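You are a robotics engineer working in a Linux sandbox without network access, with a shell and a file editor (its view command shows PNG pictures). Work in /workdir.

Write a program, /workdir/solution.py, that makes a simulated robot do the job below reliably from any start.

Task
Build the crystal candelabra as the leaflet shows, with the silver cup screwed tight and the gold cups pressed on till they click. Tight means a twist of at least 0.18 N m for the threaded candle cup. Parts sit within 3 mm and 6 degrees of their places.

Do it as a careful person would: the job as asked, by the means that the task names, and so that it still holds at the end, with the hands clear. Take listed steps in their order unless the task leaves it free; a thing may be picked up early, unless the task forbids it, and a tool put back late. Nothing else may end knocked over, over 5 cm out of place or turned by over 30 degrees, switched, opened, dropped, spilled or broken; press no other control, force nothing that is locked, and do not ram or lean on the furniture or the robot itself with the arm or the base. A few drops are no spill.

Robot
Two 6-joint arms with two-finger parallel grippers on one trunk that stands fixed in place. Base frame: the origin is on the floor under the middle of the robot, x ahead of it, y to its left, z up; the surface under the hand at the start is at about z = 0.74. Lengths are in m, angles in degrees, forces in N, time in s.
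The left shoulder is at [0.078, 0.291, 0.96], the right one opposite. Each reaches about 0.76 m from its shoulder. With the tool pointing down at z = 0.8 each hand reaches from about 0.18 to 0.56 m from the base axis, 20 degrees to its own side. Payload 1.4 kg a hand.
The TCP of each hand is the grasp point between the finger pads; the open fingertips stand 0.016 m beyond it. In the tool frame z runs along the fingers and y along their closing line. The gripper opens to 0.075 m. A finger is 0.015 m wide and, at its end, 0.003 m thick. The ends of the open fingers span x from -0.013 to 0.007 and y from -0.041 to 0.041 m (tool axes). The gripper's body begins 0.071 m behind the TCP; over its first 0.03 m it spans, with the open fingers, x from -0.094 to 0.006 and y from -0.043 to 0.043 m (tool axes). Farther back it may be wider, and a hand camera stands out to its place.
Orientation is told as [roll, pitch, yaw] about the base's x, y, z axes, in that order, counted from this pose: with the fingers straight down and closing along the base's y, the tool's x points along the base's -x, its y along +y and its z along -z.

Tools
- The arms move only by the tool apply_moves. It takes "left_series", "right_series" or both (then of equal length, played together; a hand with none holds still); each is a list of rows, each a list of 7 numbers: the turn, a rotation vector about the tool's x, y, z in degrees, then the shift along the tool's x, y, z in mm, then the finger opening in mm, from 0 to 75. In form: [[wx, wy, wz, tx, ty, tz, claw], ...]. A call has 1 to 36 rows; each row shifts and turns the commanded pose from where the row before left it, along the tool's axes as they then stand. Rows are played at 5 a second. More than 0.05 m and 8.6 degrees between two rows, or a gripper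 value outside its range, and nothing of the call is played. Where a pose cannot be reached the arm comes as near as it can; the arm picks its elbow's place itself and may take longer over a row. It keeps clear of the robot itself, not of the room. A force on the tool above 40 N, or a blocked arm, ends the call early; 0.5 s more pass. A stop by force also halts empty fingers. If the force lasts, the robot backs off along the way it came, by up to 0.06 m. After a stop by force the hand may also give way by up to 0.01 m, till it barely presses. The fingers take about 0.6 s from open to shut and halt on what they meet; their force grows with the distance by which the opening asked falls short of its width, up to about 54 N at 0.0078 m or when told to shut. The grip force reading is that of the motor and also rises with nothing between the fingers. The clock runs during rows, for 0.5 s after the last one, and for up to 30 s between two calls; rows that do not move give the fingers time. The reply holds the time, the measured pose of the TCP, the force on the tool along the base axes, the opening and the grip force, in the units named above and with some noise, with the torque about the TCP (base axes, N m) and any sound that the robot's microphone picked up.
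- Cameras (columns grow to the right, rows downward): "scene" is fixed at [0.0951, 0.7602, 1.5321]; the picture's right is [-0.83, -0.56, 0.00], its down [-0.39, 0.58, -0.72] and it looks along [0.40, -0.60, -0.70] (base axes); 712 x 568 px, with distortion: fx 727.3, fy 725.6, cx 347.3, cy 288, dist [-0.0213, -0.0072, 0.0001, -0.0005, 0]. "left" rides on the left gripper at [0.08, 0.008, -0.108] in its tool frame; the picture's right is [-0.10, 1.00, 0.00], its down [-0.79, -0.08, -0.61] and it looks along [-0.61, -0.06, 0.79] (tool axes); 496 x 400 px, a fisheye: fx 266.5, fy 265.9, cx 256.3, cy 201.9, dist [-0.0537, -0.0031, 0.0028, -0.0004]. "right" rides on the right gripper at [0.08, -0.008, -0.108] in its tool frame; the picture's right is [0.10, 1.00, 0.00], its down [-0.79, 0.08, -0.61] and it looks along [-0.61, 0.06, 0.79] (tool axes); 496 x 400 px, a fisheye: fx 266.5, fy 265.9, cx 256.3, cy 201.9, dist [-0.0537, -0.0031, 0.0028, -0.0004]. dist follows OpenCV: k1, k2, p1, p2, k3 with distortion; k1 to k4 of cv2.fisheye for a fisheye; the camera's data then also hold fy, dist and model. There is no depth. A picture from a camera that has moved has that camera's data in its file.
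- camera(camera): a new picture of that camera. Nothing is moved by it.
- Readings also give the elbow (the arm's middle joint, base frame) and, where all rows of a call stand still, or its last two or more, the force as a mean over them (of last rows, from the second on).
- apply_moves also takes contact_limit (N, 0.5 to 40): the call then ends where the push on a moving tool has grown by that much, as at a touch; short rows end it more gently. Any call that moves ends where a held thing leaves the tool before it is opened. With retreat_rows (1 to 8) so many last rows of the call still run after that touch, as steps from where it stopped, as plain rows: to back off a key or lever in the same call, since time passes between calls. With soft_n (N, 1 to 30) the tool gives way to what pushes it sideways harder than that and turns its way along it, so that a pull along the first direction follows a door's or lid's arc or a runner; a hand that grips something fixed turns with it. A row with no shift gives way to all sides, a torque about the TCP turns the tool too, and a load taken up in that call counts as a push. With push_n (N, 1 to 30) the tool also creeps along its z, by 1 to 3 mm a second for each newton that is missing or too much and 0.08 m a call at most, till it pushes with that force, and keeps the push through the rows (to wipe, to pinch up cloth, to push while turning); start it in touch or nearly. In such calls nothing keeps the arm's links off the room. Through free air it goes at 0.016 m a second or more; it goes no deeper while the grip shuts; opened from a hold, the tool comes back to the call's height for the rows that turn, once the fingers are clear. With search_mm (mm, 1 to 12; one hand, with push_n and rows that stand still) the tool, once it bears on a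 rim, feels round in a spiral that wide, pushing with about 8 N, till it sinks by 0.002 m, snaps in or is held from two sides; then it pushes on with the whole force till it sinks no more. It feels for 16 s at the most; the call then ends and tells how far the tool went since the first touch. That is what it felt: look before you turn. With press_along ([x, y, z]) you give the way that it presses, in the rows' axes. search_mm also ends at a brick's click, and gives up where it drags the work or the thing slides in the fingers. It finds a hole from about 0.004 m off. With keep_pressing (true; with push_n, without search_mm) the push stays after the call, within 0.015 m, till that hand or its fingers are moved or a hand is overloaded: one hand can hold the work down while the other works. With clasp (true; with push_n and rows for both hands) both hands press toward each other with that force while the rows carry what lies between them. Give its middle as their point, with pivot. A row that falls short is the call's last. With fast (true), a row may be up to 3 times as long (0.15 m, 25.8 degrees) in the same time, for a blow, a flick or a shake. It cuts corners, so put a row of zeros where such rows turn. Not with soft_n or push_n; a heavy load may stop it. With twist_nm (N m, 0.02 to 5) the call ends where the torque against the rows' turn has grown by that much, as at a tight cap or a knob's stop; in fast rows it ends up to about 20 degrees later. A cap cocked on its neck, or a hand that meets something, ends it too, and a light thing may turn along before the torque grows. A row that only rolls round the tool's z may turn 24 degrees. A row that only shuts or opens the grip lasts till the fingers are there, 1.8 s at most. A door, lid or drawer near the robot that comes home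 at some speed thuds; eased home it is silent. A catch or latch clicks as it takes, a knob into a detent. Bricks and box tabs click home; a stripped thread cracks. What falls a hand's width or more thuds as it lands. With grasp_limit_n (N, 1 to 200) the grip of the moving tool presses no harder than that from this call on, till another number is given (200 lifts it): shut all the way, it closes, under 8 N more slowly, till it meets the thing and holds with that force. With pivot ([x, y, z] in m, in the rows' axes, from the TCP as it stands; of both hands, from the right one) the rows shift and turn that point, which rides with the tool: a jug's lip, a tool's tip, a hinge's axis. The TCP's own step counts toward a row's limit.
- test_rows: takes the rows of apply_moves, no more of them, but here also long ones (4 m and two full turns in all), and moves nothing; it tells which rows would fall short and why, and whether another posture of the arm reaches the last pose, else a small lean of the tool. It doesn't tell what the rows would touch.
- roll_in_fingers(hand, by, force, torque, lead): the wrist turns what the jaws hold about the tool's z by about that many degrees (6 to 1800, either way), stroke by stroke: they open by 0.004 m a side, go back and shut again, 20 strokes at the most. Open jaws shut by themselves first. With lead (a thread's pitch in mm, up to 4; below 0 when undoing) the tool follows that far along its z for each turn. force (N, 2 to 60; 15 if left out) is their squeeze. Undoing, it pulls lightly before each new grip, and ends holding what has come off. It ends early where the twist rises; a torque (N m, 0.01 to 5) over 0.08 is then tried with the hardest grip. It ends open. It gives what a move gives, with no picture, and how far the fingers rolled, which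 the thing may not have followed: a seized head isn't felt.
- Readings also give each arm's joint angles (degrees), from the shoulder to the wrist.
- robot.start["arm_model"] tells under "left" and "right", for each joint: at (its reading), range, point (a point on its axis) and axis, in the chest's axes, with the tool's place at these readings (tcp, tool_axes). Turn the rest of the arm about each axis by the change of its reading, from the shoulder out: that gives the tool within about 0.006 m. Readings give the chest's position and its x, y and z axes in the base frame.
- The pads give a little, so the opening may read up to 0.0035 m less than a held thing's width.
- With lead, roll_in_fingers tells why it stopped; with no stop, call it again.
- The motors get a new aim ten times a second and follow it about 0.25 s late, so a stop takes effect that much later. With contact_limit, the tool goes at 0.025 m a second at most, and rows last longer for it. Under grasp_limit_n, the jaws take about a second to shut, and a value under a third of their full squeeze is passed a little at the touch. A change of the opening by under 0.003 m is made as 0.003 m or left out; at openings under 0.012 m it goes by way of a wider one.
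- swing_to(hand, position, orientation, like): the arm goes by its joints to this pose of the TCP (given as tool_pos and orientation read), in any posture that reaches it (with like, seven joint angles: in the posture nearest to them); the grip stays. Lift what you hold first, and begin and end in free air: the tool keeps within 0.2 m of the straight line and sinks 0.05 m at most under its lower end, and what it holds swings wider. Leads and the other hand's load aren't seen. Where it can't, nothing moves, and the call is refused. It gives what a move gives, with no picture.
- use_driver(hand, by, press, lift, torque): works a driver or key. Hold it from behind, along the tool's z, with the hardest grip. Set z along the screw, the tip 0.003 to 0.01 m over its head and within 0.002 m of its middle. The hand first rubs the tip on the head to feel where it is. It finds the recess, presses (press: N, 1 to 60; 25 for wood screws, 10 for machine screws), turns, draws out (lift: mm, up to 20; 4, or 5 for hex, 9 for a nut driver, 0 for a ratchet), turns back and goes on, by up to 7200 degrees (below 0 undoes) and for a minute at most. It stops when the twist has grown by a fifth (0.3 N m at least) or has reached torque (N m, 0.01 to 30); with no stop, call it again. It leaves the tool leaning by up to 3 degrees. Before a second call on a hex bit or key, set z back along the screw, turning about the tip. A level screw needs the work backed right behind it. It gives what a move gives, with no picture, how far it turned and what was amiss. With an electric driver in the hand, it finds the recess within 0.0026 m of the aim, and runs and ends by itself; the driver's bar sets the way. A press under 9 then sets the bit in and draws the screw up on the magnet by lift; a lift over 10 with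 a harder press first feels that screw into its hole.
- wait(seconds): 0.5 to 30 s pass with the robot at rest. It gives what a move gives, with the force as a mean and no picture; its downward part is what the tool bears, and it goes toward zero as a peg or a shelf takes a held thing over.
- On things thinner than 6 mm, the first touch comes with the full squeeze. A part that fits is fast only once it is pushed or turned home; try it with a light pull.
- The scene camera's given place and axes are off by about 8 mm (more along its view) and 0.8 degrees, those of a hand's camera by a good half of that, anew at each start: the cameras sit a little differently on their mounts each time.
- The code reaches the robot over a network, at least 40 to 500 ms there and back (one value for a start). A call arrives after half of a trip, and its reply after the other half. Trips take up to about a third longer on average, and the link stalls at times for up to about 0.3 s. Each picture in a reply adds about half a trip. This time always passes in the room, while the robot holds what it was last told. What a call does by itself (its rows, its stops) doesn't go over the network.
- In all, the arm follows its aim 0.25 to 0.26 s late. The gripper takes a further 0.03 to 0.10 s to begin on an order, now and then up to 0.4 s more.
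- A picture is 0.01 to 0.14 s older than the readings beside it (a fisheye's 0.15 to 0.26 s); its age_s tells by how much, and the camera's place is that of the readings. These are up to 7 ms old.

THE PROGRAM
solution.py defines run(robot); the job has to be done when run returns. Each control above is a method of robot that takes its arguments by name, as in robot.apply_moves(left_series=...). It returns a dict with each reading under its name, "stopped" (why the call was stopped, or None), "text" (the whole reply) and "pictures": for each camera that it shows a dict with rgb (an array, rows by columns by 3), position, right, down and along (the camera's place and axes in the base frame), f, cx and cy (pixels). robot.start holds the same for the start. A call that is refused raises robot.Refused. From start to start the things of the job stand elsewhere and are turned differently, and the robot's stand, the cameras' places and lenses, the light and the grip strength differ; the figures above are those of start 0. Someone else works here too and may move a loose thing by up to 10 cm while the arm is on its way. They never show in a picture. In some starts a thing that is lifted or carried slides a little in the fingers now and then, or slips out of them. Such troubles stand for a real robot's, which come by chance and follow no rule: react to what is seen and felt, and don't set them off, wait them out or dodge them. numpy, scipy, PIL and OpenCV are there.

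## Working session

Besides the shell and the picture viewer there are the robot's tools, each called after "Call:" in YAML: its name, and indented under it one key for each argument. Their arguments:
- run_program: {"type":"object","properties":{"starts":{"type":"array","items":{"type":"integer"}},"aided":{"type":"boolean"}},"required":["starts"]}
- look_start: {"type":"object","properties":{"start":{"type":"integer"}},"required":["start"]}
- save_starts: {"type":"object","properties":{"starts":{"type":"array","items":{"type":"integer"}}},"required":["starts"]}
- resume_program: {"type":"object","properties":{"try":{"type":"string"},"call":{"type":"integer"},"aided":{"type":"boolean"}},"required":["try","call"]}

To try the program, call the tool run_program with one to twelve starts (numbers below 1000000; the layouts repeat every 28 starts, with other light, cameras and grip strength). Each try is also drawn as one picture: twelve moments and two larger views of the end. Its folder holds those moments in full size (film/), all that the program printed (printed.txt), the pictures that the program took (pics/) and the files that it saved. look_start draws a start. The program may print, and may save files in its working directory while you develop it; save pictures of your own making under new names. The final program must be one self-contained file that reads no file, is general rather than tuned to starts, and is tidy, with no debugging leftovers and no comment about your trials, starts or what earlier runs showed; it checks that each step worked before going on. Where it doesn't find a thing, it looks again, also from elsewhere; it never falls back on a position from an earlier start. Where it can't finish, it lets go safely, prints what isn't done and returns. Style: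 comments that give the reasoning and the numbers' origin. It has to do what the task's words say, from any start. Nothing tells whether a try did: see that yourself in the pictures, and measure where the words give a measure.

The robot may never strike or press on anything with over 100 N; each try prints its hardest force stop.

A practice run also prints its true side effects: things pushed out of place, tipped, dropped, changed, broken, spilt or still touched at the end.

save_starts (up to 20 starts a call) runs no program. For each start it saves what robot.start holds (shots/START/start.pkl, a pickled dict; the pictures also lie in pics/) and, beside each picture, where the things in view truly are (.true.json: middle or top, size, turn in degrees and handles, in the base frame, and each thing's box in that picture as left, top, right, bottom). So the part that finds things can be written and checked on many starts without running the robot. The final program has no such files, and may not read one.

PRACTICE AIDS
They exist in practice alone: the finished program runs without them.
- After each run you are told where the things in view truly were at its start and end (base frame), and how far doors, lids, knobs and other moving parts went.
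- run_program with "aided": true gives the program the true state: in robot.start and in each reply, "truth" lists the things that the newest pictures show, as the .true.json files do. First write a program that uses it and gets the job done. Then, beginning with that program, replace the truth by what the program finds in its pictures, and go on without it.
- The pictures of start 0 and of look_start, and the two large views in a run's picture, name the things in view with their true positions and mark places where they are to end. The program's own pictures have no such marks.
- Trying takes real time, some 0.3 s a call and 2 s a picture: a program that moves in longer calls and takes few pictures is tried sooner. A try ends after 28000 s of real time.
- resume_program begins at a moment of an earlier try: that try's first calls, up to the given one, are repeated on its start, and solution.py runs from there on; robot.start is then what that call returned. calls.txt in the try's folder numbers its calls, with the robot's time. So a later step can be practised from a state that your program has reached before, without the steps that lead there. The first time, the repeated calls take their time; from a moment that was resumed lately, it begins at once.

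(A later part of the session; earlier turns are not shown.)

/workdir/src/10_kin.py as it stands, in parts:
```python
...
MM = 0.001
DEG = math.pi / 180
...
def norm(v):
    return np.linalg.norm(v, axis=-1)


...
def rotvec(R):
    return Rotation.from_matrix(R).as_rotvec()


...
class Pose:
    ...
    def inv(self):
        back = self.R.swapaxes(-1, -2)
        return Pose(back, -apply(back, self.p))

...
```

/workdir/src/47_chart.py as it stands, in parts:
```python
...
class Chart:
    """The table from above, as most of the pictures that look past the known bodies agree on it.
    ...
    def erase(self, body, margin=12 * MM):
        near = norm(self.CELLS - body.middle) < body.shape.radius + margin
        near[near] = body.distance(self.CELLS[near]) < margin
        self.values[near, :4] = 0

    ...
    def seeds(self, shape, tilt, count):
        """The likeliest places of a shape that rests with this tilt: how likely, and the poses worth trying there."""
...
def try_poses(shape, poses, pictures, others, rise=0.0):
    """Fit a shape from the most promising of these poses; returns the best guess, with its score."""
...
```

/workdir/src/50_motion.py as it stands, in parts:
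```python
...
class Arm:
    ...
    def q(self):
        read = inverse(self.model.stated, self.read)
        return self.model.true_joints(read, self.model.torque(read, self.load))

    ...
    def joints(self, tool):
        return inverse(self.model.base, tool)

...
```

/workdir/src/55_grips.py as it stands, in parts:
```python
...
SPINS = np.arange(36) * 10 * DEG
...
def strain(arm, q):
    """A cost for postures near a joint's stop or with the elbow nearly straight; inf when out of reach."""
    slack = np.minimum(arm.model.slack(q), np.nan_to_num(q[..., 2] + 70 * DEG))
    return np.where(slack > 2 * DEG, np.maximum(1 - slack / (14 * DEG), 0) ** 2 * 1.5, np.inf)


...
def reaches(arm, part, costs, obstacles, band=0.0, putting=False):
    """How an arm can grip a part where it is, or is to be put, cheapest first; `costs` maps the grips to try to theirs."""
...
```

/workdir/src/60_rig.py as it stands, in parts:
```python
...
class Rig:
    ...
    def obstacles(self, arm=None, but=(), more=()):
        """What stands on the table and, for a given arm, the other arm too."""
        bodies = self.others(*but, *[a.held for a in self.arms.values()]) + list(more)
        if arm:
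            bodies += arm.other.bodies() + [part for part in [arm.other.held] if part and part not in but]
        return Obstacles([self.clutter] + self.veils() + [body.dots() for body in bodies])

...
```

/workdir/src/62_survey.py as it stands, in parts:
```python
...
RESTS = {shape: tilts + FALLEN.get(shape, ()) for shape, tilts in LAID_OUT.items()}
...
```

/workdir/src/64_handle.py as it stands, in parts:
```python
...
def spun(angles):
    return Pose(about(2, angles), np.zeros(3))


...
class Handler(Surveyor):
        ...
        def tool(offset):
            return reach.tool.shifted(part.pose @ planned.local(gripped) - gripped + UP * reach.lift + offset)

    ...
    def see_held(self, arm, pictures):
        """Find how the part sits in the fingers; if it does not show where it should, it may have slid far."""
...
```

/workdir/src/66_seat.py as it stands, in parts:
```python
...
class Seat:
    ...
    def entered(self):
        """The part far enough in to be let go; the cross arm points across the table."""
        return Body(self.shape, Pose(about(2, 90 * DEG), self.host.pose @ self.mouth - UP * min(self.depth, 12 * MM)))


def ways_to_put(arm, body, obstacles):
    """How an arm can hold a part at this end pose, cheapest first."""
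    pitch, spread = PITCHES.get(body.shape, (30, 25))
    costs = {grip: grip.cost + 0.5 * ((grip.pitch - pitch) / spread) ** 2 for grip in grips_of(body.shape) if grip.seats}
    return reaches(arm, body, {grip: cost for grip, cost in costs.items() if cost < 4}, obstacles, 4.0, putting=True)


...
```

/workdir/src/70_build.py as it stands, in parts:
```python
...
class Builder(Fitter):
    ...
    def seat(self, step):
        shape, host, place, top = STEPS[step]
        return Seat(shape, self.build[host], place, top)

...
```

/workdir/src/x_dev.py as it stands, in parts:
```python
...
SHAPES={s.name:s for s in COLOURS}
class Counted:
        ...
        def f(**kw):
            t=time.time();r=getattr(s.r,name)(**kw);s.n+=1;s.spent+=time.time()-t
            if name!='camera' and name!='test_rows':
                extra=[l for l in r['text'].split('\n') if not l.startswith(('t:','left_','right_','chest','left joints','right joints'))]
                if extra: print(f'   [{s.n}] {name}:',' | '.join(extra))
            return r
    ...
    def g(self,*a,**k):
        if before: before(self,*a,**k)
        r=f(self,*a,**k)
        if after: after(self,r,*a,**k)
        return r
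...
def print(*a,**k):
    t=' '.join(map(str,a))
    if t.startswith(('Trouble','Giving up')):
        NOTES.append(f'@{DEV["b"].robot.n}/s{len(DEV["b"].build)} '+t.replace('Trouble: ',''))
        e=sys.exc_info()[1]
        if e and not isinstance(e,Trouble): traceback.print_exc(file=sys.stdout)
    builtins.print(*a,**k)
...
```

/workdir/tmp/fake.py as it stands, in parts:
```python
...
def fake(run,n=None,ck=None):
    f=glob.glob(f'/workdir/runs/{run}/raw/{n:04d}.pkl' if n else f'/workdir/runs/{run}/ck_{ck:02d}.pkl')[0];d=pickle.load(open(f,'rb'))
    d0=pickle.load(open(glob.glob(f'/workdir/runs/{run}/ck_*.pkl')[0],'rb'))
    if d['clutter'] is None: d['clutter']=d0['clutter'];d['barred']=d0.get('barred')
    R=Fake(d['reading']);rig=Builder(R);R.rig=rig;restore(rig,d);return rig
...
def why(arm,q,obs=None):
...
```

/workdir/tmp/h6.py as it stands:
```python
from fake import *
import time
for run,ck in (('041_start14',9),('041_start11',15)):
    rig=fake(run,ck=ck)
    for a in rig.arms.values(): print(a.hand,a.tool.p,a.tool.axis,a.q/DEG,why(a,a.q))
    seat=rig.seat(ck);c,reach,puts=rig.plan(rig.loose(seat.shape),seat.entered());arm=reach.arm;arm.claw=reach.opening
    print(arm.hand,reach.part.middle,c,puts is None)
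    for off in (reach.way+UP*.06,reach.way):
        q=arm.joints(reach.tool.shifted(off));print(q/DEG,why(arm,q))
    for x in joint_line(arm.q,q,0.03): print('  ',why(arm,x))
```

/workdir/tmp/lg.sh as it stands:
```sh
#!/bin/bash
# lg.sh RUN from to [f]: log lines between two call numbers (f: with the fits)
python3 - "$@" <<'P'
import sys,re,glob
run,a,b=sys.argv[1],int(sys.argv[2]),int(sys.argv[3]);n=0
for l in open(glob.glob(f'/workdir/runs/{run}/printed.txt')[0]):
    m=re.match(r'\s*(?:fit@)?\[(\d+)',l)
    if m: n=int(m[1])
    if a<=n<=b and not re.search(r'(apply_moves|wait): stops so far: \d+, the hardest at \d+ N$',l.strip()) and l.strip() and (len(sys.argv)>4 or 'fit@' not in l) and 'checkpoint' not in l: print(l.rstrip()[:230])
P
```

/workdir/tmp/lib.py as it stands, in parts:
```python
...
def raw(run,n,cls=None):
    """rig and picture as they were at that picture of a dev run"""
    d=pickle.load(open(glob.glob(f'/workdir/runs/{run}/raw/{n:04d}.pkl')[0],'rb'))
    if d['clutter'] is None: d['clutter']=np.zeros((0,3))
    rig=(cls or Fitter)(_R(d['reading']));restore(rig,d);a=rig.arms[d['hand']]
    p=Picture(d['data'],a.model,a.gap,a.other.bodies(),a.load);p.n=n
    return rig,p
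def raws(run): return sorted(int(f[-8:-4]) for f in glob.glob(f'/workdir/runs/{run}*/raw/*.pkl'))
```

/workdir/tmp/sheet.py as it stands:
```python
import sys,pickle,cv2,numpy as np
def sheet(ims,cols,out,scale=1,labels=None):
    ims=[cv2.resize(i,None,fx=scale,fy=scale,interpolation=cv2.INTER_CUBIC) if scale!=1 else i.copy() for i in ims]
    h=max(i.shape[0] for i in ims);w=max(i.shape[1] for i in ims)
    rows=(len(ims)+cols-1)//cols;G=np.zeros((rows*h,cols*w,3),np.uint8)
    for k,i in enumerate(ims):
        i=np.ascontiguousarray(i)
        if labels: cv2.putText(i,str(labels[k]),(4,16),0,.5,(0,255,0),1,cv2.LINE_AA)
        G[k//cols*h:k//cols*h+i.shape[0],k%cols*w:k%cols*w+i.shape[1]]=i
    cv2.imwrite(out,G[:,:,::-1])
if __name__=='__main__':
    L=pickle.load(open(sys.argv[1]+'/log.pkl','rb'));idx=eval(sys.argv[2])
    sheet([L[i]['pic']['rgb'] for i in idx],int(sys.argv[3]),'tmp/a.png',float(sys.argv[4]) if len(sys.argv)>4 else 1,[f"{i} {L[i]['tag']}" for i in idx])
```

View /workdir/tmp/a.png

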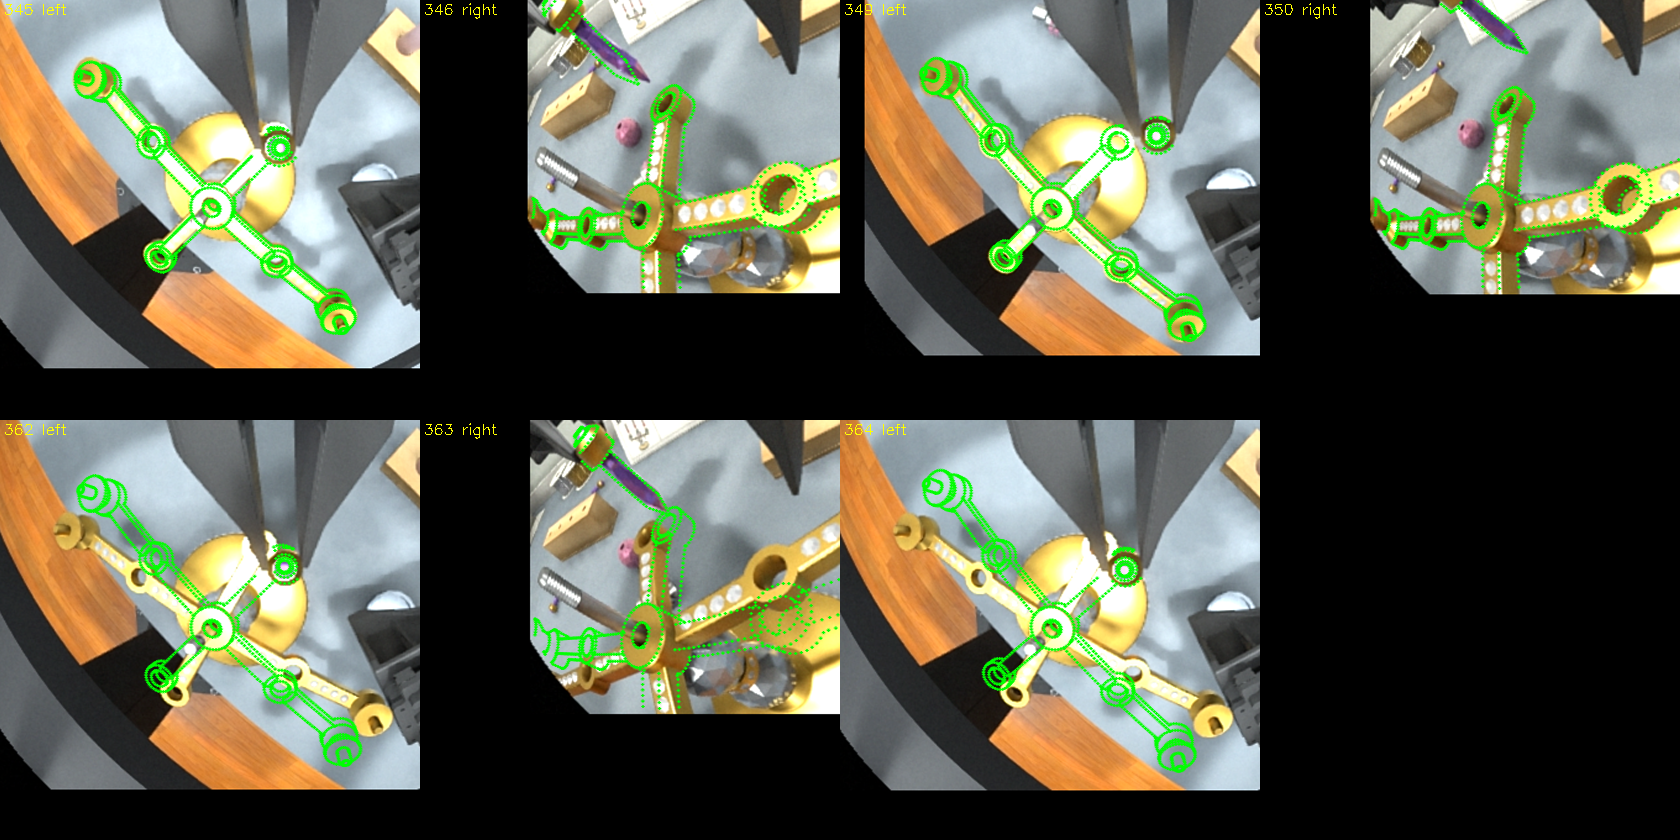

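```bash
cd /workdir/tmp; export OMP_NUM_THREADS=1 OPENBLAS_NUM_THREADS=1; python3 h6.py 2>&1 | cut -c1-200; ./lg.sh 041_start11 140 175 f | cut -c1-200
```

```text
left [0.31 0.19 0.87] [ 0.18 -0.58 -0.79] [ -1.11   3.08  45.57  28.58 -35.37  -6.06] ([(27.1, 'finger', 'cross arm'), (27.1, 'finger', 'cross arm'), (49.3, 'palm', 'cross arm')], 'slack', 39.0)
right [0.31 0.06 0.9 ] [ 0.32  0.38 -0.86] [55.07 20.95  8.97 31.23 -1.38  5.06] ([(19.2, 'finger', 'drop'), (19.2, 'finger', 'drop'), (28.1, 'finger', 'cross arm')], 'slack', 57.8)
right [ 0.36 -0.04  0.76] 2.6398313840045655 True
[ 54.68  12.59  40.06   0.86 -40.24  40.95] ([(5.7, 'finger', 'cross arm'), (8.7, 'camera', 'trunk'), (8.7, 'finger', 'cross arm')], 'slack', 44.6)
[ 54.95  23.11  44.38 -13.79 -40.4   41.24] ([(8.0, 'camera', 'trunk'), (8.1, 'finger', 'cross arm'), (9.2, 'finger', 'cross arm')], 'slack', 40.2)
   ([(11.5, 'finger', 'drop'), (17.6, 'finger', 'cross arm'), (23.6, 'finger', 'cross arm')], 'slack', 61.3)
   ([(2.3, 'finger', 'drop'), (7.2, 'finger', 'cross arm'), (22.2, 'finger', 'cross arm')], 'slack', 64.8)
   ([(-2.3, 'finger', 'drop'), (-1.5, 'finger', 'cross arm'), (18.9, 'finger', 'cross arm')], 'slack', 67.5)
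   ([(-3.3, 'finger', 'drop'), (-2.6, 'finger', 'cross arm'), (12.8, 'finger', 'cross arm')], 'slack', 64.8)
   ([(-3.0, 'finger', 'drop'), (-0.8, 'finger', 'cross arm'), (8.0, 'finger', 'cross arm')], 'slack', 62.0)
   ([(0.8, 'finger', 'drop'), (2.3, 'finger', 'cross arm'), (7.8, 'finger', 'drop')], 'slack', 59.3)
   ([(4.9, 'finger', 'drop'), (6.4, 'finger', 'cross arm'), (7.4, 'finger', 'cross arm')], 'slack', 56.6)
   ([(5.9, 'finger', 'cross arm'), (9.4, 'camera', 'trunk'), (9.5, 'finger', 'drop')], 'slack', 53.9)
   ([(5.0, 'finger', 'cross arm'), (8.0, 'camera', 'trunk'), (12.4, 'finger', 'drop')], 'slack', 51.1)
   ([(-1.0, 'finger', 'cross arm'), (7.3, 'camera', 'trunk'), (11.0, 'finger', 'cross arm')], 'slack', 48.4)
   ([(-0.0, 'finger', 'cross arm'), (7.1, 'camera', 'trunk'), (10.4, 'finger', 'cross arm')], 'slack', 45.7)
   ([(3.4, 'finger', 'cross arm'), (7.3, 'camera', 'trunk'), (9.9, 'finger', 'cross arm')], 'slack', 43.0)
   ([(8.0, 'camera', 'trunk'), (8.1, 'finger', 'cross arm'), (9.2, 'finger', 'cross arm')], 'slack', 40.2)
left [0.31 0.25 0.95] [ 0.41 -0.09 -0.91] [-12.34 -19.76  37.27  49.02  -0.4   -0.74] ([(18.5, 'finger', 'gold cup'), (18.7, 'finger', 'gold cup'), (19.4, 'finger', 'o.finger')], 'slack', 42.9)
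right [0.36 0.14 0.98] [-0.23  0.8  -0.55] [ 41.89  43.82 -32.62  45.48  48.65 -10.18] ([(33.0, 'finger', 'o.finger'), (36.5, 'palm', 'o.wrist'), (37.2, 'finger', 'o.palm')], 'slack', 36.5)
right [0.47 0.09 0.75] 5.0522966777800615 False
[43.47 36.23  7.03  2.57 -9.3  38.31] ([(-8.6, 'camera', 'drip dish'), (3.2, 'camera', 'cross arm'), (6.7, 'camera', 'drop')], 'slack', 76.0)
[43.52 43.57 10.31 -8.04 -9.33 38.35] ([(4.7, 'camera', 'cross arm'), (6.5, 'finger', 'cross arm'), (8.2, 'camera', 'drop')], 'slack', 74.0)
   ([(27.6, 'finger', 'o.finger'), (31.3, 'finger', 'o.palm'), (33.3, 'finger', 'silver cup')], 'slack', 40.1)
   ([(27.8, 'finger', 'silver cup'), (33.0, 'finger', 'o.finger'), (33.2, 'finger', 'o.palm')], 'slack', 43.8)
   ([(23.3, 'finger', 'silver cup'), (31.7, 'camera', 'drip dish'), (33.8, 'finger', 'drip dish')], 'slack', 47.4)
   ([(19.5, 'finger', 'silver cup'), (24.7, 'camera', 'drip dish'), (29.4, 'finger', 'drip dish')], 'slack', 51.0)
   ([(16.5, 'finger', 'silver cup'), (17.2, 'camera', 'drip dish'), (25.7, 'finger', 'drip dish')], 'slack', 54.6)
   ([(9.3, 'camera', 'drip dish'), (14.1, 'finger', 'silver cup'), (19.2, 'palm', 'silver cup')], 'slack', 58.3)
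   ([(5.0, 'camera', 'drip dish'), (12.7, 'camera', 'cross arm'), (14.1, 'finger', 'silver cup')], 'slack', 61.9)
   ([(-0.2, 'camera', 'drip dish'), (5.2, 'camera', 'cross arm'), (12.5, 'finger', 'drop')], 'slack', 65.5)
   ([(-5.3, 'camera', 'drip dish'), (-2.6, 'camera', 'cross arm'), (8.8, 'finger', 'drop')], 'slack', 69.1)
   ([(-11.3, 'camera', 'drip dish'), (-8.3, 'camera', 'cross arm'), (5.4, 'finger', 'drop')], 'slack', 72.8)
   ([(-9.9, 'camera', 'drip dish'), (-9.1, 'camera', 'cross arm'), (2.4, 'finger', 'drop')], 'slack', 74.0)
   ([(-11.6, 'camera', 'cross arm'), (-3.7, 'camera', 'drip dish'), (-0.3, 'finger', 'drop')], 'slack', 74.0)
   ([(-12.0, 'camera', 'cross arm'), (-1.4, 'finger', 'drop'), (1.7, 'finger', 'cross arm')], 'slack', 74.0)
   ([(-7.1, 'camera', 'cross arm'), (1.3, 'finger', 'cross arm'), (1.7, 'finger', 'drop')], 'slack', 74.0)
   ([(0.2, 'camera', 'cross arm'), (3.4, 'finger', 'cross arm'), (6.2, 'finger', 'drop')], 'slack', 74.0)
   ([(4.7, 'camera', 'cross arm'), (6.5, 'finger', 'cross arm'), (8.2, 'camera', 'drop')], 'slack', 74.0)
   fit@[142] candle block s=0.56 n=162 d=[1.28 1.76 0.  ] r=[0.   0.   0.15]
   fit@[142] foot s=0.56 n=676 d=[-1.4  -2.58  0.  ] r=[0. 0. 0.]
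   fit@[142] large ball s=0.59 n=229 d=[ 2.03 -0.45  0.  ] r=[0. 0. 0.]
   fit@[145] candle block s=0.57 n=289 d=[0.68 1.9  0.  ] r=[0.  0.  0.1]
   fit@[145] foot s=0.48 n=747 d=[-0.17  0.61  0.  ] r=[0. 0. 0.]
   fit@[145] large ball s=0.56 n=295 d=[ 0.23 -0.6   0.  ] r=[0. 0. 0.]
[148] closed True 41.0 lag [-1.12 -0.36 -0.09]
[149] SETDOWN large ball
[154] set down [0.38 0.52 0.79]
[154] LOOKNEAR [0.38 0.52 0.76] ['large ball']
   fit@[158, 161, 164] drop s=0.48 n=231 d=[ 2.34 -0.55  0.  ] r=[0.   0.   0.17]
[164] regain large ball [0.38 0.52 0.76] [ 0.82 -0.51  0.26] 0.41
[164] still lost []
[164] TAKE foot at [ 0.34 -0.01] right cost 0.0 pitch 36 z138 spot [-2.  1.] lean 36 lift 0.0
   fit@[167] candle block s=0.70 n=613 d=[ 0.6 -1.3  0. ] r=[0.   0.   0.08]
   fit@[167] foot s=0.62 n=414 d=[-0.41  1.79  0.  ] r=[0. 0. 0.]
   fit@[167] foot s=0.62 n=414 d=[0.02 0.07 0.  ] r=[0. 0. 0.]
   fit@[170] candle block s=0.68 n=683 d=[ 0.8  -0.12  0.  ] r=[0.   0.   0.14]
   fit@[170] foot s=0.59 n=634 d=[-0.25  1.44  0.  ] r=[0. 0. 0.]
   fit@[170] foot s=0.59 n=634 d=[0.04 0.06 0.  ] r=[0. 0. 0.]
[174] closed True 7.3 lag [-0.13  1.18  0.37]
```

```bash
cd /workdir/tmp; export OMP_NUM_THREADS=1 OPENBLAS_NUM_THREADS=1; cat > i3.py <<'E'
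from lib import *
import re
# every look_near find of an upright-laid part: scores for each tilt
for run in sorted(glob.glob('/workdir/runs/0[34][1-9]_start*')):
    if not glob.glob(run+'/raw/0100.pkl')+glob.glob(run+'/ck_05.pkl'): continue
    name=run.split('/')[-1]
    for l in open(run+'/printed.txt'):
        m=re.match(r'\[(\d+)\] regain (large ball|small ball|spacer ring|drip dish|gold cup|silver cup) \[(.*?)\] \[(.*?)\] (\S+)',l)
        if not m: continue
        n=int(m[1]);ns=[k for k in raws(name+'/..'+'/'+name) if k<=n][-3:] if 0 else sorted(int(f[-8:-4]) for f in glob.glob(run+'/raw/*.pkl') if int(f[-8:-4])<=n)[-3:]
        try: L=[raw(name,k,Builder) for k in ns]
        except Exception as e: print(name,n,'old');continue
        rig=L[-1][0];P=[p for _,p in L];shape=SHAPES[m[2]];at=np.array(m[3].split(),float)
        chart=Chart(P,rig.parts)
        for p in rig.parts: chart.erase(p,3*MM)
        out=[]
        for tilt in RESTS[shape]:
            S=[s for s in chart.seeds(shape,tilt,4) if norm((s[1][0]@shape.middle-at)[:2])<0.03]
            if S: g=try_poses(shape,S[0][1],P,rig.parts);out.append(f'{tilt}:{g.score:.2f}/{g.seen:.0f}')
        print(name,n,m[2],m[4],m[5],out,flush=True)
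E
timeout 550 python3 i3.py
```

```text
036_start0 133 spacer ring 0. 0. 1. 0.37 ['0:0.36/334', '90:0.18/222']
036_start0 474 drip dish 0. 0. 1. 0.53 []
036_start0 480 drip dish 0. 0. 1. 0.53 ['0:0.06/1394', '180:0.05/1001']
036_start0 561 drip dish 0. 0. 1. 0.53 []
036_start0 567 drip dish 0. 0. 1. 0.53 []
036_start0 573 drip dish 0. 0. 1. 0.53 []
036_start0 580 drip dish 0. 0. 1. 0.53 []
036_start0 586 drip dish 0. 0. 1. 0.53 []
036_start0 593 drip dish 0. 0. 1. 0.53 []
036_start0 599 drip dish 0. 0. 1. 0.53 []
036_start0 606 drip dish 0. 0. 1. 0.53 []
036_start0 612 drip dish 0. 0. 1. 0.53 []
036_start0 620 drip dish 0. 0. 1. 0.53 []
036_start0 701 drip dish 0. 0. 1. 0.53 []
036_start0 707 drip dish  0.  0. -1. 0.23 ['0:0.16/213', '180:0.23/125']
036_start0 715 drip dish  0.  0. -1. 0.23 []
036_start0 721 drip dish  0.  0. -1. 0.23 []
036_start0 802 drip dish  0.  0. -1. 0.23 []
036_start0 808 drip dish  0.  0. -1. 0.23 []
036_start0 814 drip dish  0.  0. -1. 0.23 []
036_start0 821 drip dish  0.  0. -1. 0.23 []
036_start0 827 drip dish  0.  0. -1. 0.23 []
036_start0 834 drip dish  0.  0. -1. 0.23 []
036_start0 840 drip dish  0.  0. -1. 0.23 []
036_start0 847 drip dish  0.  0. -1. 0.23 []
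036_start0 853 drip dish  0.  0. -1. 0.23 []
036_start0 860 drip dish  0.  0. -1. 0.23 []
036_start0 941 drip dish  0.  0. -1. 0.23 []
036_start0 947 drip dish  0.  0. -1. 0.23 []
036_start0 953 drip dish  0.  0. -1. 0.23 []
036_start0 960 drip dish  0.  0. -1. 0.23 []
036_start0 966 drip dish  0.  0. -1. 0.23 []
036_start0 973 drip dish  0.  0. -1. 0.23 []
036_start0 980 drip dish  0.  0. -1. 0.23 []
036_start0 988 drip dish  0.  0. -1. 0.23 []
038_start1 98 large ball 0. 0. 1. 0.37 ['0:0.37/669', '75:0.22/465', '43:0.20/640']
038_start1 538 silver cup -0.95  0.32  0.   0.17 ['90:0.17/849', '74:0.42/876', '0:0.09/963', '180:0.15/840']
038_start1 560 silver cup -1.    0.01  0.   0.2 ['90:0.20/765', '74:0.43/874', '0:0.07/974', '180:0.11/872']
038_start1 583 silver cup -0.97  0.26  0.   0.17 ['90:0.17/791', '74:0.38/830', '0:0.07/1022', '180:0.11/915']
038_start1 668 gold cup 0.11 0.99 0.   0.45 ['90:0.45/783', '67:0.18/811', '0:0.10/906', '180:0.12/899']
038_start2 99 drip dish 0. 0. 1. 0.58 ['0:0.58/1628', '180:0.33/1173']
038_start3 100 gold cup -0.75 -0.66  0.   0.3 ['90:0.30/837', '67:0.14/875', '0:0.07/963', '180:0.10/930']
038_start3 417 drip dish 0. 0. 1. 0.32 ['0:0.32/1348', '180:0.30/949']
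038_start4 100 drip dish 0. 0. 1. 0.59 ['0:0.59/1568', '180:0.32/1103']
038_start4 120 drip dish 0. 0. 1. 0.62 ['0:0.62/1487', '180:0.33/1068']
038_start4 140 gold cup 0.99 0.12 0.   0.41 ['90:0.41/818', '67:0.18/767', '0:0.12/919', '180:0.13/937']
038_start4 217 large ball 0. 0. 1. 0.58 ['0:0.58/591', '75:0.36/498', '43:0.35/587']
038_start4 427 small ball 0. 0. 1. 0.68 ['0:0.68/194', '81:0.57/150', '47:0.51/197']
039_start10 99 spacer ring 0. 0. 1. 0.45 ['0:0.47/614', '90:0.21/519']
039_start5 101 gold cup -1.   -0.05  0.   0.41 ['90:0.41/796', '67:0.14/861', '0:0.08/962', '180:0.13/984']
039_start5 122 silver cup  0.94 -0.21  0.28 0.38 ['90:0.13/701', '74:0.38/731', '0:0.09/867', '180:0.10/805']
039_start5 144 gold cup -1.   -0.09  0.   0.42 ['90:0.42/779', '67:0.17/726', '0:0.10/920', '180:0.11/914']
039_start6 554 gold cup -0.21 -0.98  0.   0.48 ['90:0.48/686', '67:0.16/788', '0:0.11/813', '180:0.15/808']
039_start7 97 silver cup 0.61 0.75 0.28 0.39 ['90:0.17/822', '74:0.39/734', '0:0.08/1020', '180:0.11/887']
039_start7 242 large ball 0. 0. 1. 0.58 ['0:0.58/654', '75:0.35/567', '43:0.28/673']
039_start7 250 large ball 0. 0. 1. 0.37 ['0:0.37/576', '75:0.32/418', '43:0.32/585']
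039_start8 102 small ball 0. 0. 1. 0.6 ['0:0.60/690', '81:0.49/542', '47:0.44/617']
039_start9 174 large ball 0. 0. 1. 0.48 ['0:0.48/796', '75:0.26/604', '43:0.25/721']
041_start11 117 drip dish 0. 0. 1. 0.57 []
041_start11 117 drip dish 0. 0. 1. 0.55 []
041_start11 117 spacer ring 0. 0. 1. 0.53 []
041_start11 117 drip dish 0. 0. 1. 0.53 []
041_start11 117 small ball 0. 0. 1. 0.52 []
041_start11 117 large ball 0. 0. 1. 0.48 []
041_start11 117 large ball 0. 0. 1. 0.43 []
041_start11 117 silver cup -0.77 -0.64  0.   0.39 []
041_start11 117 gold cup 0.99 0.16 0.   0.41 []
041_start11 117 gold cup -0.43  0.9   0.   0.37 []
041_start11 139 drip dish 0. 0. 1. 0.64 ['0:0.64/1621', '180:0.34/1169']
041_start11 164 large ball  0.82 -0.51  0.26 0.41 ['0:0.37/692', '75:0.41/568', '43:0.40/643']
041_start11 363 large ball 0. 0. 1. 0.52 ['0:0.52/750', '75:0.27/586', '43:0.27/688']
041_start12 117 spacer ring 0. 0. 1. 0.55 []
041_start12 117 small ball 0. 0. 1. 0.52 []
041_start12 117 drip dish 0. 0. 1. 0.52 []
041_start12 117 drip dish 0. 0. 1. 0.5 ['0:0.28/692', '180:0.24/462']
041_start12 117 drip dish 0. 0. 1. 0.48 []
041_start12 117 large ball 0. 0. 1. 0.38 []
041_start12 117 gold cup 0.55 0.84 0.   0.4 []
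041_start12 117 large ball 0. 0. 1. 0.35 []
041_start12 117 gold cup -0.18 -0.98  0.   0.36 []
041_start12 117 silver cup  0.35 -0.93  0.   0.32 []
041_start12 144 drip dish 0. 0. 1. 0.59 ['0:0.59/1633', '180:0.35/1178']
041_start12 168 gold cup  0.96 -0.27  0.   0.43 ['90:0.43/805', '67:0.14/882', '0:0.10/944', '180:0.13/934']
041_start13 117 drip dish 0. 0. 1. 0.57 []
041_start13 117 drip dish 0. 0. 1. 0.57 ['0:0.29/584', '180:0.30/397']
041_start13 117 drip dish 0. 0. 1. 0.54 []
041_start13 117 small ball 0. 0. 1. 0.43 []
041_start13 117 spacer ring 0. 0. 1. 0.44 []
041_start13 117 large ball 0. 0. 1. 0.39 []
041_start13 117 large ball 0. 0. 1. 0.37 []
041_start13 117 gold cup -0.93  0.38  0.   0.4 ['90:0.20/367', '67:0.17/471', '0:0.11/468', '180:0.14/459']
041_start13 117 gold cup 0.99 0.12 0.   0.38 []
041_start13 117 silver cup -0.69 -0.73  0.   0.29 []
041_start14 117 small ball 0. 0. 1. 0.55 []
041_start14 117 drip dish 0. 0. 1. 0.55 []
041_start14 117 spacer ring 0. 0. 1. 0.53 []
041_start14 117 drip dish 0. 0. 1. 0.56 ['0:0.26/481', '180:0.26/336']
041_start14 117 drip dish 0. 0. 1. 0.52 []
041_start14 117 large ball 0. 0. 1. 0.41 []
041_start14 117 large ball 0. 0. 1. 0.39 []
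041_start14 117 gold cup 0.59 0.81 0.   0.38 []
041_start14 117 gold cup  0.36 -0.93  0.   0.35 ['0:0.12/346', '180:0.11/326']
041_start14 117 silver cup 0.39 0.92 0.   0.23 ['90:0.17/271', '74:0.15/259', '0:0.24/306', '180:0.17/276']
041_start15 117 drip dish 0. 0. 1. 0.59 ['0:0.38/512', '180:0.36/334']
041_start15 117 drip dish 0. 0. 1. 0.57 []
041_start15 117 drip dish 0. 0. 1. 0.56 []
041_start15 117 spacer ring 0. 0. 1. 0.49 []
041_start15 117 small ball 0. 0. 1. 0.41 []
041_start15 117 large ball 0. 0. 1. 0.42 []
041_start15 117 large ball 0. 0. 1. 0.39 []
041_start15 117 gold cup -0.72  0.69  0.   0.34 []
041_start15 117 gold cup 0.83 0.56 0.   0.36 ['90:0.26/173', '67:0.22/199', '0:0.17/205', '180:0.15/197']
041_start15 117 silver cup -0.98 -0.18  0.   0.3 []
041_start15 141 drip dish 0. 0. 1. 0.62 ['0:0.62/1583', '180:0.33/1135']
041_start15 167 drip dish 0. 0. 1. 0.59 ['0:0.59/1555', '180:0.33/1106']
041_start16 117 small ball 0. 0. 1. 0.5 []
041_start16 117 drip dish 0. 0. 1. 0.51 []
041_start16 117 drip dish 0. 0. 1. 0.49 []
041_start16 117 drip dish 0. 0. 1. 0.46 []
041_start16 117 spacer ring 0. 0. 1. 0.44 []
041_start16 117 large ball 0. 0. 1. 0.37 []
041_start16 117 large ball 0. 0. 1. 0.33 []
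041_start16 117 gold cup -0.66 -0.75  0.   0.34 []
041_start16 117 gold cup  0.99 -0.16  0.   0.35 ['67:0.14/306']
041_start16 117 silver cup 0.82 0.58 0.   0.26 []
041_start16 580 drip dish 0. 0. 1. 0.58 ['0:0.58/1070', '180:0.36/781']
041_start16 638 silver cup  0.  0. -1. 0.45 ['90:0.15/663', '74:0.14/708', '0:0.11/763', '180:0.45/693']
```

```bash
cd /workdir; tmp/lg.sh 041_start13 795 1030 | grep -v "lower\|line_up" | cut -c1-170; tmp/lg.sh 041_start16 690 720 f | cut -c1-170;  tmp/lg.sh 041_start16 880 925 | cut -c1-170
```

```text
[796] locate gold cup 0.57 [0.   0.21 0.24] 0.6
##### 16 candle
[796] TAKE candle at [ 0.55 -0.31] right cost 0.1 pitch 42 z66 spot [-2.  1.] lean 42 lift 0.0
[805] closed True 20.0 lag [ 0.57  0.03 -2.09]
[808] HANDOVER
Trouble: no room for a second hand on the candle.
[808] RECOVER 1
[809] HANDOVER
Trouble: no room for a second hand on the candle.
[809] RECOVER 0
[809] SETDOWN candle
[815] set down [ 0.39 -0.35  0.82]
[815] LOOKNEAR [ 0.42 -0.36  0.79] ['candle']
[825] regain candle [ 0.42 -0.36  0.79] [0. 0. 1.] 0.54
[825] still lost []
[825] TAKE candle at [ 0.42 -0.36] right cost 0.1 pitch 42 z66 spot [-2.  1.] lean 42 lift 0.0
[836] closed True 20.0 lag [-0.54 -1.19 -0.06]
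[839] HANDOVER
Trouble: no room for a second hand on the candle.
[839] RECOVER 1
[840] HANDOVER
Trouble: no room for a second hand on the candle.
[840] RECOVER 0
[840] SETDOWN candle
[845] set down [ 0.39 -0.35  0.82]
[845] LOOKNEAR [ 0.42 -0.36  0.79] ['candle']
[854] regain candle [ 0.42 -0.36  0.79] [0. 0. 1.] 0.37
[854] still lost []
[854] TAKE candle at [ 0.42 -0.36] right cost 0.1 pitch 42 z66 spot [-2.  1.] lean 42 lift 0.0
Trouble: the candle is no longer where it was.
[857] RECOVER 1
[857] LOOKNEAR [ 0.42 -0.36  0.79] ['candle']
[866] regain candle [ 0.46 -0.33  0.75] [0.79 0.61 0.  ] 0.68
[866] still lost []
[866] TAKE candle at [ 0.56 -0.25] right cost 0.1 pitch 42 z66 spot [-2.  1.] lean 42 lift 0.0
[877] closed True 20.2 lag [ 0.25 -0.37 -0.91]
[890] lined [-0.71  0.11  3.11] tilt 0.3
[898] locate candle 0.51 [-0.34  0.13 -0.34] 0.5
##### 17 candle
[898] TAKE candle at [ 0.57 -0.18] left cost 0.2 pitch 54 z66 spot [-2.  1.] lean 54 lift 0.0
[911] closed True 20.2 lag [-0.63  1.23 -0.32]
[926] lined [-0.66  0.42  2.15] tilt 0.2
[934] locate candle 0.66 [-0.37  0.37 -1.03] 0.6
##### 18 candle
[934] TAKE candle at [ 0.46 -0.33] right cost 1.9 pitch 84 z66 spot [1.  9.5] lean 6 lift 0.0
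[943] closed True 20.0 lag [-0.97 -0.25 -0.87]
[957] lined [-0.69  0.02  2.91] tilt 0.2
[969] lined [0.05 0.29 2.04] tilt 0.5
[980] lined [-1.35 -2.25  2.83] tilt 0.4
[992] lined [1.9  1.09 2.23] tilt 0.0
[1003] lined [-1.09  0.91  3.5 ] tilt 0.2
[1015] lined [ 1.01 -1.1   2.81] tilt 0.2
Trouble: the candle does not go onto its place.
[1018] RECOVER 1
[1029] lined [-0.63 -0.1   5.28] tilt 0.3
[709] RECOVER 1
   fit@[714] foot s=0.47 n=1077 d=[-0.44 -0.56 -0.51] r=[0. 0. 0.]; cross arm s=0.42 n=1516 d=[-0.31 -0.09 -0.32] r=[ 0.36  0.11 -0.22]
[888] closed True 20.2 lag [-0.78 -1.46 -2.19]
[891] HANDOVER
Trouble: no room for a second hand on the candle.
[891] RECOVER 1
[892] HANDOVER
Trouble: no room for a second hand on the candle.
[892] RECOVER 0
[892] SETDOWN candle
[898] set down [ 0.39 -0.25  0.81]
[898] LOOKNEAR [ 0.42 -0.24  0.79] ['candle']
[908] regain candle [ 0.48 -0.24  0.75] [ 1.   -0.08  0.  ] 0.67
[908] still lost []
[908] TAKE candle at [ 0.62 -0.15] right cost 0.3 pitch 60 z66 spot [-2.  1.] lean 60 lift 0.0
[919] closed True 20.2 lag [-0.1  -0.47 -1.89]
[924] line_up right [-0. -0.  0.]
```

```bash
cd /workdir/tmp; export OMP_NUM_THREADS=1 OPENBLAS_NUM_THREADS=1; cat > i4.py <<'E'
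from fake import *
for run,n,step in (('041_start13',808,16),('041_start13',880,16),('041_start16',891,16)):
    rig=fake(run,n);arm=[a for a in rig.arms.values() if a.held][0];seat=rig.seat(step)
    r,p=raw(run,n);rig.see_held(arm,[p])
    print(run,n,arm.hand,'in hand',rotvec(arm.in_hand.R@arm.grip.tool.R)/DEG,(arm.in_hand@arm.grip.place)/MM,arm.grip.spot/MM,'width',arm.grip.width,arm.gap)
    for g in (arm.grip,arm.grip._replace(tool=arm.in_hand.inv())):
        print([round(r.cost,2) for r in reaches(arm,seat.entered(),{g:0.},rig.obstacles(),putting=True)])
    for a in rig.arms.values(): print(a.hand,[(round(r.cost,1),r.grip.pitch) for r in ways_to_put(a,seat.entered(),rig.obstacles())[:5]])
    print(seat.entered().pose.p)
    T=seat.entered().pose@spun(SPINS)@arm.in_hand.inv();q=arm.joints(T);st=strain(arm,q)
    for k in np.nonzero(np.isfinite(st))[0]: print(k,q[k]/DEG,round(st[k],2),why(arm,q[k]))
E
python3 i4.py; ./lg.sh 041_start13 943 1060 | cut -c1-150
```

```text
041_start13 808 right in hand [-57.6   -2.73 -68.34] [-0.54  0.16  2.37] [-2.  0.  1.] width 0.020399999999999998 0.02
[np.float64(0.0)]
[]
left [(np.float64(0.0), 42), (np.float64(0.0), 48), (np.float64(0.1), 36), (np.float64(0.1), 54), (np.float64(0.1), 42)]
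right [(np.float64(0.0), 42), (np.float64(0.0), 48), (np.float64(0.1), 54), (np.float64(0.1), 42), (np.float64(0.1), 48)]
[0.41 0.15 0.93]
3 [ 54.18  52.45 -59.75  62.09 -13.44  19.55] 0.11 ([(-34.9, 'wrist', 'o.wrist'), (-34.3, 'wrist', 'o.fore'), (-29.2, 'palm', 'o.wrist')], 'slack', 23.3)
4 [ 52.85  48.8  -52.62  56.81  -6.65  10.33] 0.0 ([(-35.8, 'wrist', 'o.wrist'), (-35.3, 'wrist', 'o.fore'), (-30.2, 'palm', 'o.wrist')], 'slack', 28.6)
5 [ 51.45  47.71 -50.45  55.08   0.37   1.34] 0.0 ([(-34.8, 'wrist', 'o.wrist'), (-33.8, 'wrist', 'o.fore'), (-30.0, 'palm', 'o.wrist')], 'slack', 30.3)
6 [ 50.06  48.51 -51.94  56.2    7.42  -7.65] 0.0 ([(-33.5, 'wrist', 'o.wrist'), (-31.1, 'wrist', 'o.fore'), (-29.0, 'palm', 'o.wrist')], 'slack', 29.2)
7 [ 48.72  51.62 -57.91  60.64  14.28 -16.85] 0.03 ([(-35.1, 'wrist', 'o.wrist'), (-29.3, 'wrist', 'o.fore'), (-26.6, 'palm', 'o.wrist')], 'slack', 24.8)
041_start13 880 right in hand [-51.43  -2.26 -60.49] [-4.36  0.3   1.99] [-2.  0.  1.] width 0.020399999999999998 0.02
[np.float64(0.0)]
[np.float64(0.17)]
left [(np.float64(0.0), 42), (np.float64(0.0), 48), (np.float64(0.1), 36), (np.float64(0.1), 54), (np.float64(0.1), 42)]
right [(np.float64(0.0), 42), (np.float64(0.0), 48), (np.float64(0.1), 54), (np.float64(0.1), 42), (np.float64(0.1), 48)]
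[0.41 0.15 0.93]
1 [ 55.65  55.64 -65.47  66.99 -20.17  29.31] 0.69 ([(0.8, 'cargo', 'silver cup'), (15.8, 'cargo', 'foot'), (23.7, 'cargo', 'drip dish')], 'slack', 18.4)
2 [ 54.35  48.67 -51.8   57.28 -13.68  19.63] 0.0 ([(0.8, 'cargo', 'silver cup'), (15.8, 'cargo', 'foot'), (23.7, 'cargo', 'drip dish')], 'slack', 28.1)
3 [ 52.92  45.83 -46.31  52.82  -6.73  10.41] 0.0 ([(0.8, 'cargo', 'silver cup'), (15.8, 'cargo', 'foot'), (23.7, 'cargo', 'drip dish')], 'slack', 32.6)
4 [ 51.42  44.93 -44.55  51.29   0.46   1.41] 0.0 ([(0.8, 'cargo', 'silver cup'), (15.9, 'cargo', 'foot'), (23.7, 'cargo', 'drip dish')], 'slack', 34.1)
5 [ 49.92  45.67 -45.9   52.36   7.68  -7.57] 0.0 ([(0.8, 'cargo', 'silver cup'), (15.8, 'cargo', 'foot'), (23.7, 'cargo', 'drip dish')], 'slack', 33.0)
6 [ 48.48  48.29 -50.82  56.3   14.69 -16.78] 0.0 ([(0.8, 'cargo', 'silver cup'), (15.8, 'cargo', 'foot'), (23.7, 'cargo', 'drip dish')], 'slack', 29.1)
7 [ 47.18  54.36 -62.59  64.82  21.27 -26.45] 0.33 ([(0.8, 'cargo', 'silver cup'), (15.8, 'cargo', 'foot'), (23.7, 'cargo', 'drip dish')], 'slack', 20.6)
041_start16 891 right in hand [-44.43  -1.24 -24.8 ] [4.98 0.02 1.04] [-2.  0.  1.] width 0.020399999999999998 0.0202
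[np.float64(0.62)]
[np.float64(0.72)]
left [(np.float64(0.7), 42), (np.float64(0.7), 48), (np.float64(0.7), 36), (np.float64(0.7), 54), (np.float64(0.8), 42)]
right [(np.float64(0.6), 48), (np.float64(0.6), 42), (np.float64(0.7), 54), (np.float64(0.7), 48), (np.float64(0.7), 42)]
[0.42 0.15 0.93]
0 [ 55.45  27.41  -8.46  13.71 -14.04   8.12] 0.0 ([(-8.6, 'cargo', 'candle'), (-0.4, 'finger', 'candle'), (-0.2, 'finger', 'candle')], 'slack', 72.4)
1 [52.88 26.33 -6.54 11.73 -3.32  1.47] 0.0 ([(-8.6, 'cargo', 'candle'), (-0.3, 'finger', 'candle'), (-0.2, 'finger', 'candle')], 'slack', 82.4)
2 [50.25 26.48 -6.72 11.88  7.51 -5.04] 0.0 ([(-8.6, 'cargo', 'candle'), (-0.3, 'finger', 'candle'), (-0.2, 'finger', 'candle')], 'slack', 82.1)
3 [ 47.72  27.84  -9.02  14.21  18.17 -11.8 ] 0.0 ([(-8.6, 'cargo', 'candle'), (-0.2, 'finger', 'candle'), (-0.2, 'finger', 'candle')], 'slack', 71.4)
4 [ 45.42  30.5  -13.66  19.03  28.4  -19.25] 0.0 ([(-8.6, 'cargo', 'candle'), (-0.3, 'finger', 'candle'), (-0.2, 'finger', 'candle')], 'slack', 61.2)
5 [ 43.45  34.69 -21.22  27.08  37.9  -27.96] 0.0 ([(-8.6, 'cargo', 'candle'), (-0.3, 'finger', 'candle'), (-0.2, 'finger', 'candle')], 'slack', 51.7)
6 [ 41.9   41.21 -33.35  39.8   46.32 -38.67] 0.0 ([(-8.6, 'cargo', 'candle'), (-0.3, 'finger', 'candle'), (-0.1, 'finger', 'candle')], 'slack', 43.3)
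7 [ 40.78  53.92 -57.89  61.94  53.19 -52.26] 0.03 ([(-8.6, 'cargo', 'candle'), (-0.2, 'finger', 'candle'), (-0.1, 'finger', 'candle')], 'slack', 31.5)
32 [ 62.73  49.7  -50.11  55.28 -49.99  45.96] 0.0 ([(-8.6, 'cargo', 'candle'), (-0.5, 'finger', 'candle'), (-0.1, 'finger', 'candle')], 'slack', 36.4)
33 [ 61.52  39.43 -30.46  36.73 -42.72  33.54] 0.0 ([(-8.6, 'cargo', 'candle'), (-0.5, 'finger', 'candle'), (0.0, 'finger', 'candle')], 'slack', 43.7)
34 [ 59.86  33.57 -19.56  25.34 -34.04  23.59] 0.0 ([(-8.6, 'cargo', 'candle'), (-0.4, 'finger', 'candle'), (-0.1, 'finger', 'candle')], 'slack', 52.4)
35 [ 57.81  29.75 -12.64  18.06 -24.37  15.33] 0.0 ([(-8.6, 'cargo', 'candle'), (-0.3, 'finger', 'candle'), (-0.1, 'finger', 'candle')], 'slack', 62.0)
[943] closed True 20.0 lag [-0.97 -0.25 -0.87]
[948] line_up right [-0. -0. -0.]
[957] lined [-0.69  0.02  2.91] tilt 0.2
[958] lower 5.9 short -0.3 lag [ 2.37 -1.09 -0.56] z 173.2
[959] lower 4.7 short 2.6 lag [ 1.89 -1.67 -3.05] z 171.2
[960] line_up right [-0. -0. -0.]
[969] lined [0.05 0.29 2.04] tilt 0.5
[970] lower 5.0 short -0.5 lag [0.47 1.   4.48] z 173.1
[971] lower 4.5 short 3.6 lag [-0.71  0.11  1.02] z 172.2
[972] line_up right [-1.83 -1.71 -0.  ]
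[980] lined [-1.35 -2.25  2.83] tilt 0.4
[981] lower 5.8 short 2.2 lag [-0.41  1.93  3.2 ] z 175.7
[982] lower 7.2 short 2.6 lag [-0.65  0.75  0.71] z 171.1
[983] line_up right [1.83 1.71 0.  ]
[992] lined [1.9  1.09 2.23] tilt 0.0
[993] lower 5.2 short 1.7 lag [ 0.89 -0.32  1.54] z 175.3
[994] lower 6.7 short 4.2 lag [ 0.27 -0.   -2.44] z 172.8
[995] line_up right [-0.82  0.88  0.  ]
[1003] lined [-1.09  0.91  3.5 ] tilt 0.2
[1004] lower 6.5 short -0.4 lag [0.85 0.78 4.52] z 173.4
[1005] lower 4.6 short 3.0 lag [1.06 0.09 1.59] z 171.8
[1006] line_up right [ 0.82 -0.88  0.  ]
[1015] lined [ 1.01 -1.1   2.81] tilt 0.2
[1016] lower 5.8 short 0.4 lag [0.28 0.8  2.91] z 174.0
[1017] lower 5.4 short 3.9 lag [ 0.27  0.41 -0.86] z 172.5
Trouble: the candle does not go onto its place.
[1018] RECOVER 1
[1022] line_up right [-0. -0. -0.]
[1029] lined [-0.63 -0.1   5.28] tilt 0.3
[1030] lower 8.3 short -1.4 lag [-1.38  0.14  1.47] z 172.8
[1031] lower 3.6 short 1.4 lag [-0.85  1.04  0.08] z 170.7
[1032] lower 14.4 short 2.9 lag [ 0.55  0.56 -2.76] z 159.1
[1037] locate candle 0.6 [-0.05 -0.57 -0.8 ] 0.0
[1037] INSPECT
[1042] locate drop 0.41 [ 0.68  0.45 -0.69] 0.1
[1042] locate drop 0.52 [-0.41  0.39 -0.79] 0.8
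[1042] locate drop 0.26 [0.28 0.07 0.01] 0.2
[1042] locate drop 0.49 [-0.47  0.4  -0.58] 0.4
[1042] locate candle 0.59 [-0.59  0.56 -1.32] 0.6
[1042] locate candle 0.32 [-0.22 -0.3  -0.  ] 0.3
[1042] locate candle 0.43 [ 0.06 -1.54 -1.7 ] 0.9
The candelabra is built.
______________________________________________________________________________________________________________________________________________________
END steps 19 calls 1044 t 1616.6 cpu 271
@808/s16 no room for a second hand on the candle.
@809/s16 no room for a second hand on the candle.
@839/s16 no room for a second hand on the candle.
@840/s16 no room for a second hand on the candle.
@857/s16 the candle is no longer where it was.
@1018/s18 the candle does not go onto its place.
```

```bash
cd /workdir; tmp/lg.sh 041_start16 560 740 | cut -c1-170 | grep -v twist; grep -h -B6 "slipped" runs/0[34]*/printed.txt | grep -v "fit@" | cut -c1-150 | tail -60
```

```text
[564] closed True 51.6 lag [-0.28 -1.18  1.6 ]
   [565] apply_moves: stopped in row 5 (right hand): the held thing left the tool; the commanded pose is now the measured one
Trouble: the drip dish slipped out of the right hand.
[568] RECOVER 1
[570] LOOKNEAR [0.42 0.02 0.91] ['drip dish']
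[580] regain drip dish [0.39 0.03 0.75] [0. 0. 1.] 0.58
[580] still lost []
[580] TAKE drip dish at [0.39 0.03] left cost 1.2 pitch 48 z8 spot [ 3.  11.5] lean 48 lift 0.0
[590] closed True 53.0 lag [ 0.09  1.18 -1.39]
[595] line_up left [-0.  0.  0.]
[602] lined [ 0.06 -0.18  6.43] tilt 0.9
[603] lower 9.4 short 0.6 lag [-0.36 -0.76 -2.18] z 146.1
[604] lower 5.6 short -1.2 lag [-0.05 -1.1  -1.  ] z 139.3
[605] lower 3.8 short 0.8 lag [ 0.09 -0.53 -1.81] z 136.3
[610] locate drip dish 0.49 [0.48 0.16 0.25] 0.7
##### 13 silver cup
[610] TAKE silver cup at [ 0.5  -0.18] right cost 0.4 pitch 138 z31 spot [1.  9.5] lean 48 lift 0.0
[621] closed True 26.9 lag [-0.48 -0.02  0.67]
[624] HANDOVER
   [625] apply_moves: stopped in row 9 (right hand): the held thing left the tool; the commanded pose is now the measured one
Trouble: the silver cup slipped out of the right hand.
[626] RECOVER 1
[628] LOOKNEAR [ 0.42 -0.18  0.84] ['silver cup']
[638] regain silver cup [ 0.43 -0.09  0.76] [ 0.  0. -1.] 0.45
[638] still lost []
[638] TAKE silver cup at [ 0.43 -0.09] right cost 0.4 pitch -168 z31 spot [1.  9.5] lean 12 lift 0.0
[647] closed True 28.3 lag [-0.33  0.15 -1.85]
[650] HANDOVER
[658] closed True 28.3 lag [ 1.18  0.74 -4.03]
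[667] line_up left [-0.  0.  0.]
[676] lined [-0.14 -0.47  2.96] tilt 0.2
[677] lower 6.0 short -0.2 lag [ 2.14  0.62 -0.18] z 166.3
[678] lower 2.3 short 1.4 lag [ 2.31  0.71 -1.61] z 165.4
[679] lower 1.9 short 0.1 lag [ 2.28  0.7  -1.74] z 163.6
[684] locate silver cup 0.48 [-0.17  0.48  0.08] 0.3
Trouble: the fingers shut to 23.0 mm on the silver cup.
[709] RECOVER 1
   [721] apply_moves: stopped in row 29 (left hand): the torque grew by the amount asked; the commanded pose is now the measured one
[737] locate silver cup 0.43 [-0.09  0.18  0.98] 0.1
   screwed 0.42577944296755854 [-0.09  0.18  0.98]
##### 14 gold cup
[737] TAKE gold cup at [ 0.5 -0.3] right cost 0.2 pitch 138 z25 spot [0. 6.] lean 48 lift 0.0
[520] TAKE silver cup at [ 0.45 -0.13] right cost 2.0 pitch 60 z31 spot [-2.  1.] lean 30 lift 0.0
[526] closed True 27.3 lag [ 2.28 -0.72 -1.94]
   [529] apply_moves: stopped in row 6 (right hand): the held thing left the tool; the commanded pose is now the measured one
Trouble: the silver cup slipped out of the right hand.
--
[826] locate candle 0.53 [-0.73 -1.28 -0.21] 0.5
The candelabra is built.
                                                                                                                                                      
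END steps 19 calls 827 t 1562.0 cpu 287 
@238/s5 no free way for the right arm.
@530/s13 the silver cup slipped out of the right hand.
--
[414] closed True 35.0 lag [ 0.44  0.68 -0.68]
   [417] apply_moves: stopped in row 12 (left hand): the held thing left the tool; the commanded pose is now the measured one
Trouble: the small ball slipped out of the left hand.
--
[774] locate candle 0.48 [ 0.6  -0.21 -0.84] 1.6
The candelabra is built.
                                                                                                                                                      
END steps 19 calls 776 t 1507.3 cpu 279 
@211/s3 the large ball is no longer where it was.
@338/s7 the drop does not lie quite as was thought.
@418/s9 the small ball slipped out of the left hand.
--
[314] closed True 7.1 lag [ 0.03  1.91 -1.94]
[315] SETDOWN drop
   [316] apply_moves: heard: thud | stopped in row 15 (left hand): the held thing left the tool; the commanded pose is now the measured one
Trouble: the drop slipped out of the left hand.
--





END steps 19 calls 737 t 1265.4 cpu 284 
@317/s8 the drop slipped out of the left hand.
--
[564] closed True 51.6 lag [-0.28 -1.18  1.6 ]
   [565] apply_moves: stopped in row 5 (right hand): the held thing left the tool; the commanded pose is now the measured one
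Trouble: the drip dish slipped out of the right hand.
--
[621] closed True 26.9 lag [-0.48 -0.02  0.67]
[624] HANDOVER
   [625] apply_moves: stopped in row 9 (right hand): the held thing left the tool; the commanded pose is now the measured one
Trouble: the silver cup slipped out of the right hand.
--
[980] locate candle 0.38 [-1.19  0.15 -1.64] 1.2
The candelabra is built.
______________________________________________________________________________________________________________________________________________________
END steps 19 calls 982 t 1739.5 cpu 250 
@568/s12 the drip dish slipped out of the right hand.
@626/s13 the silver cup slipped out of the right hand.
```

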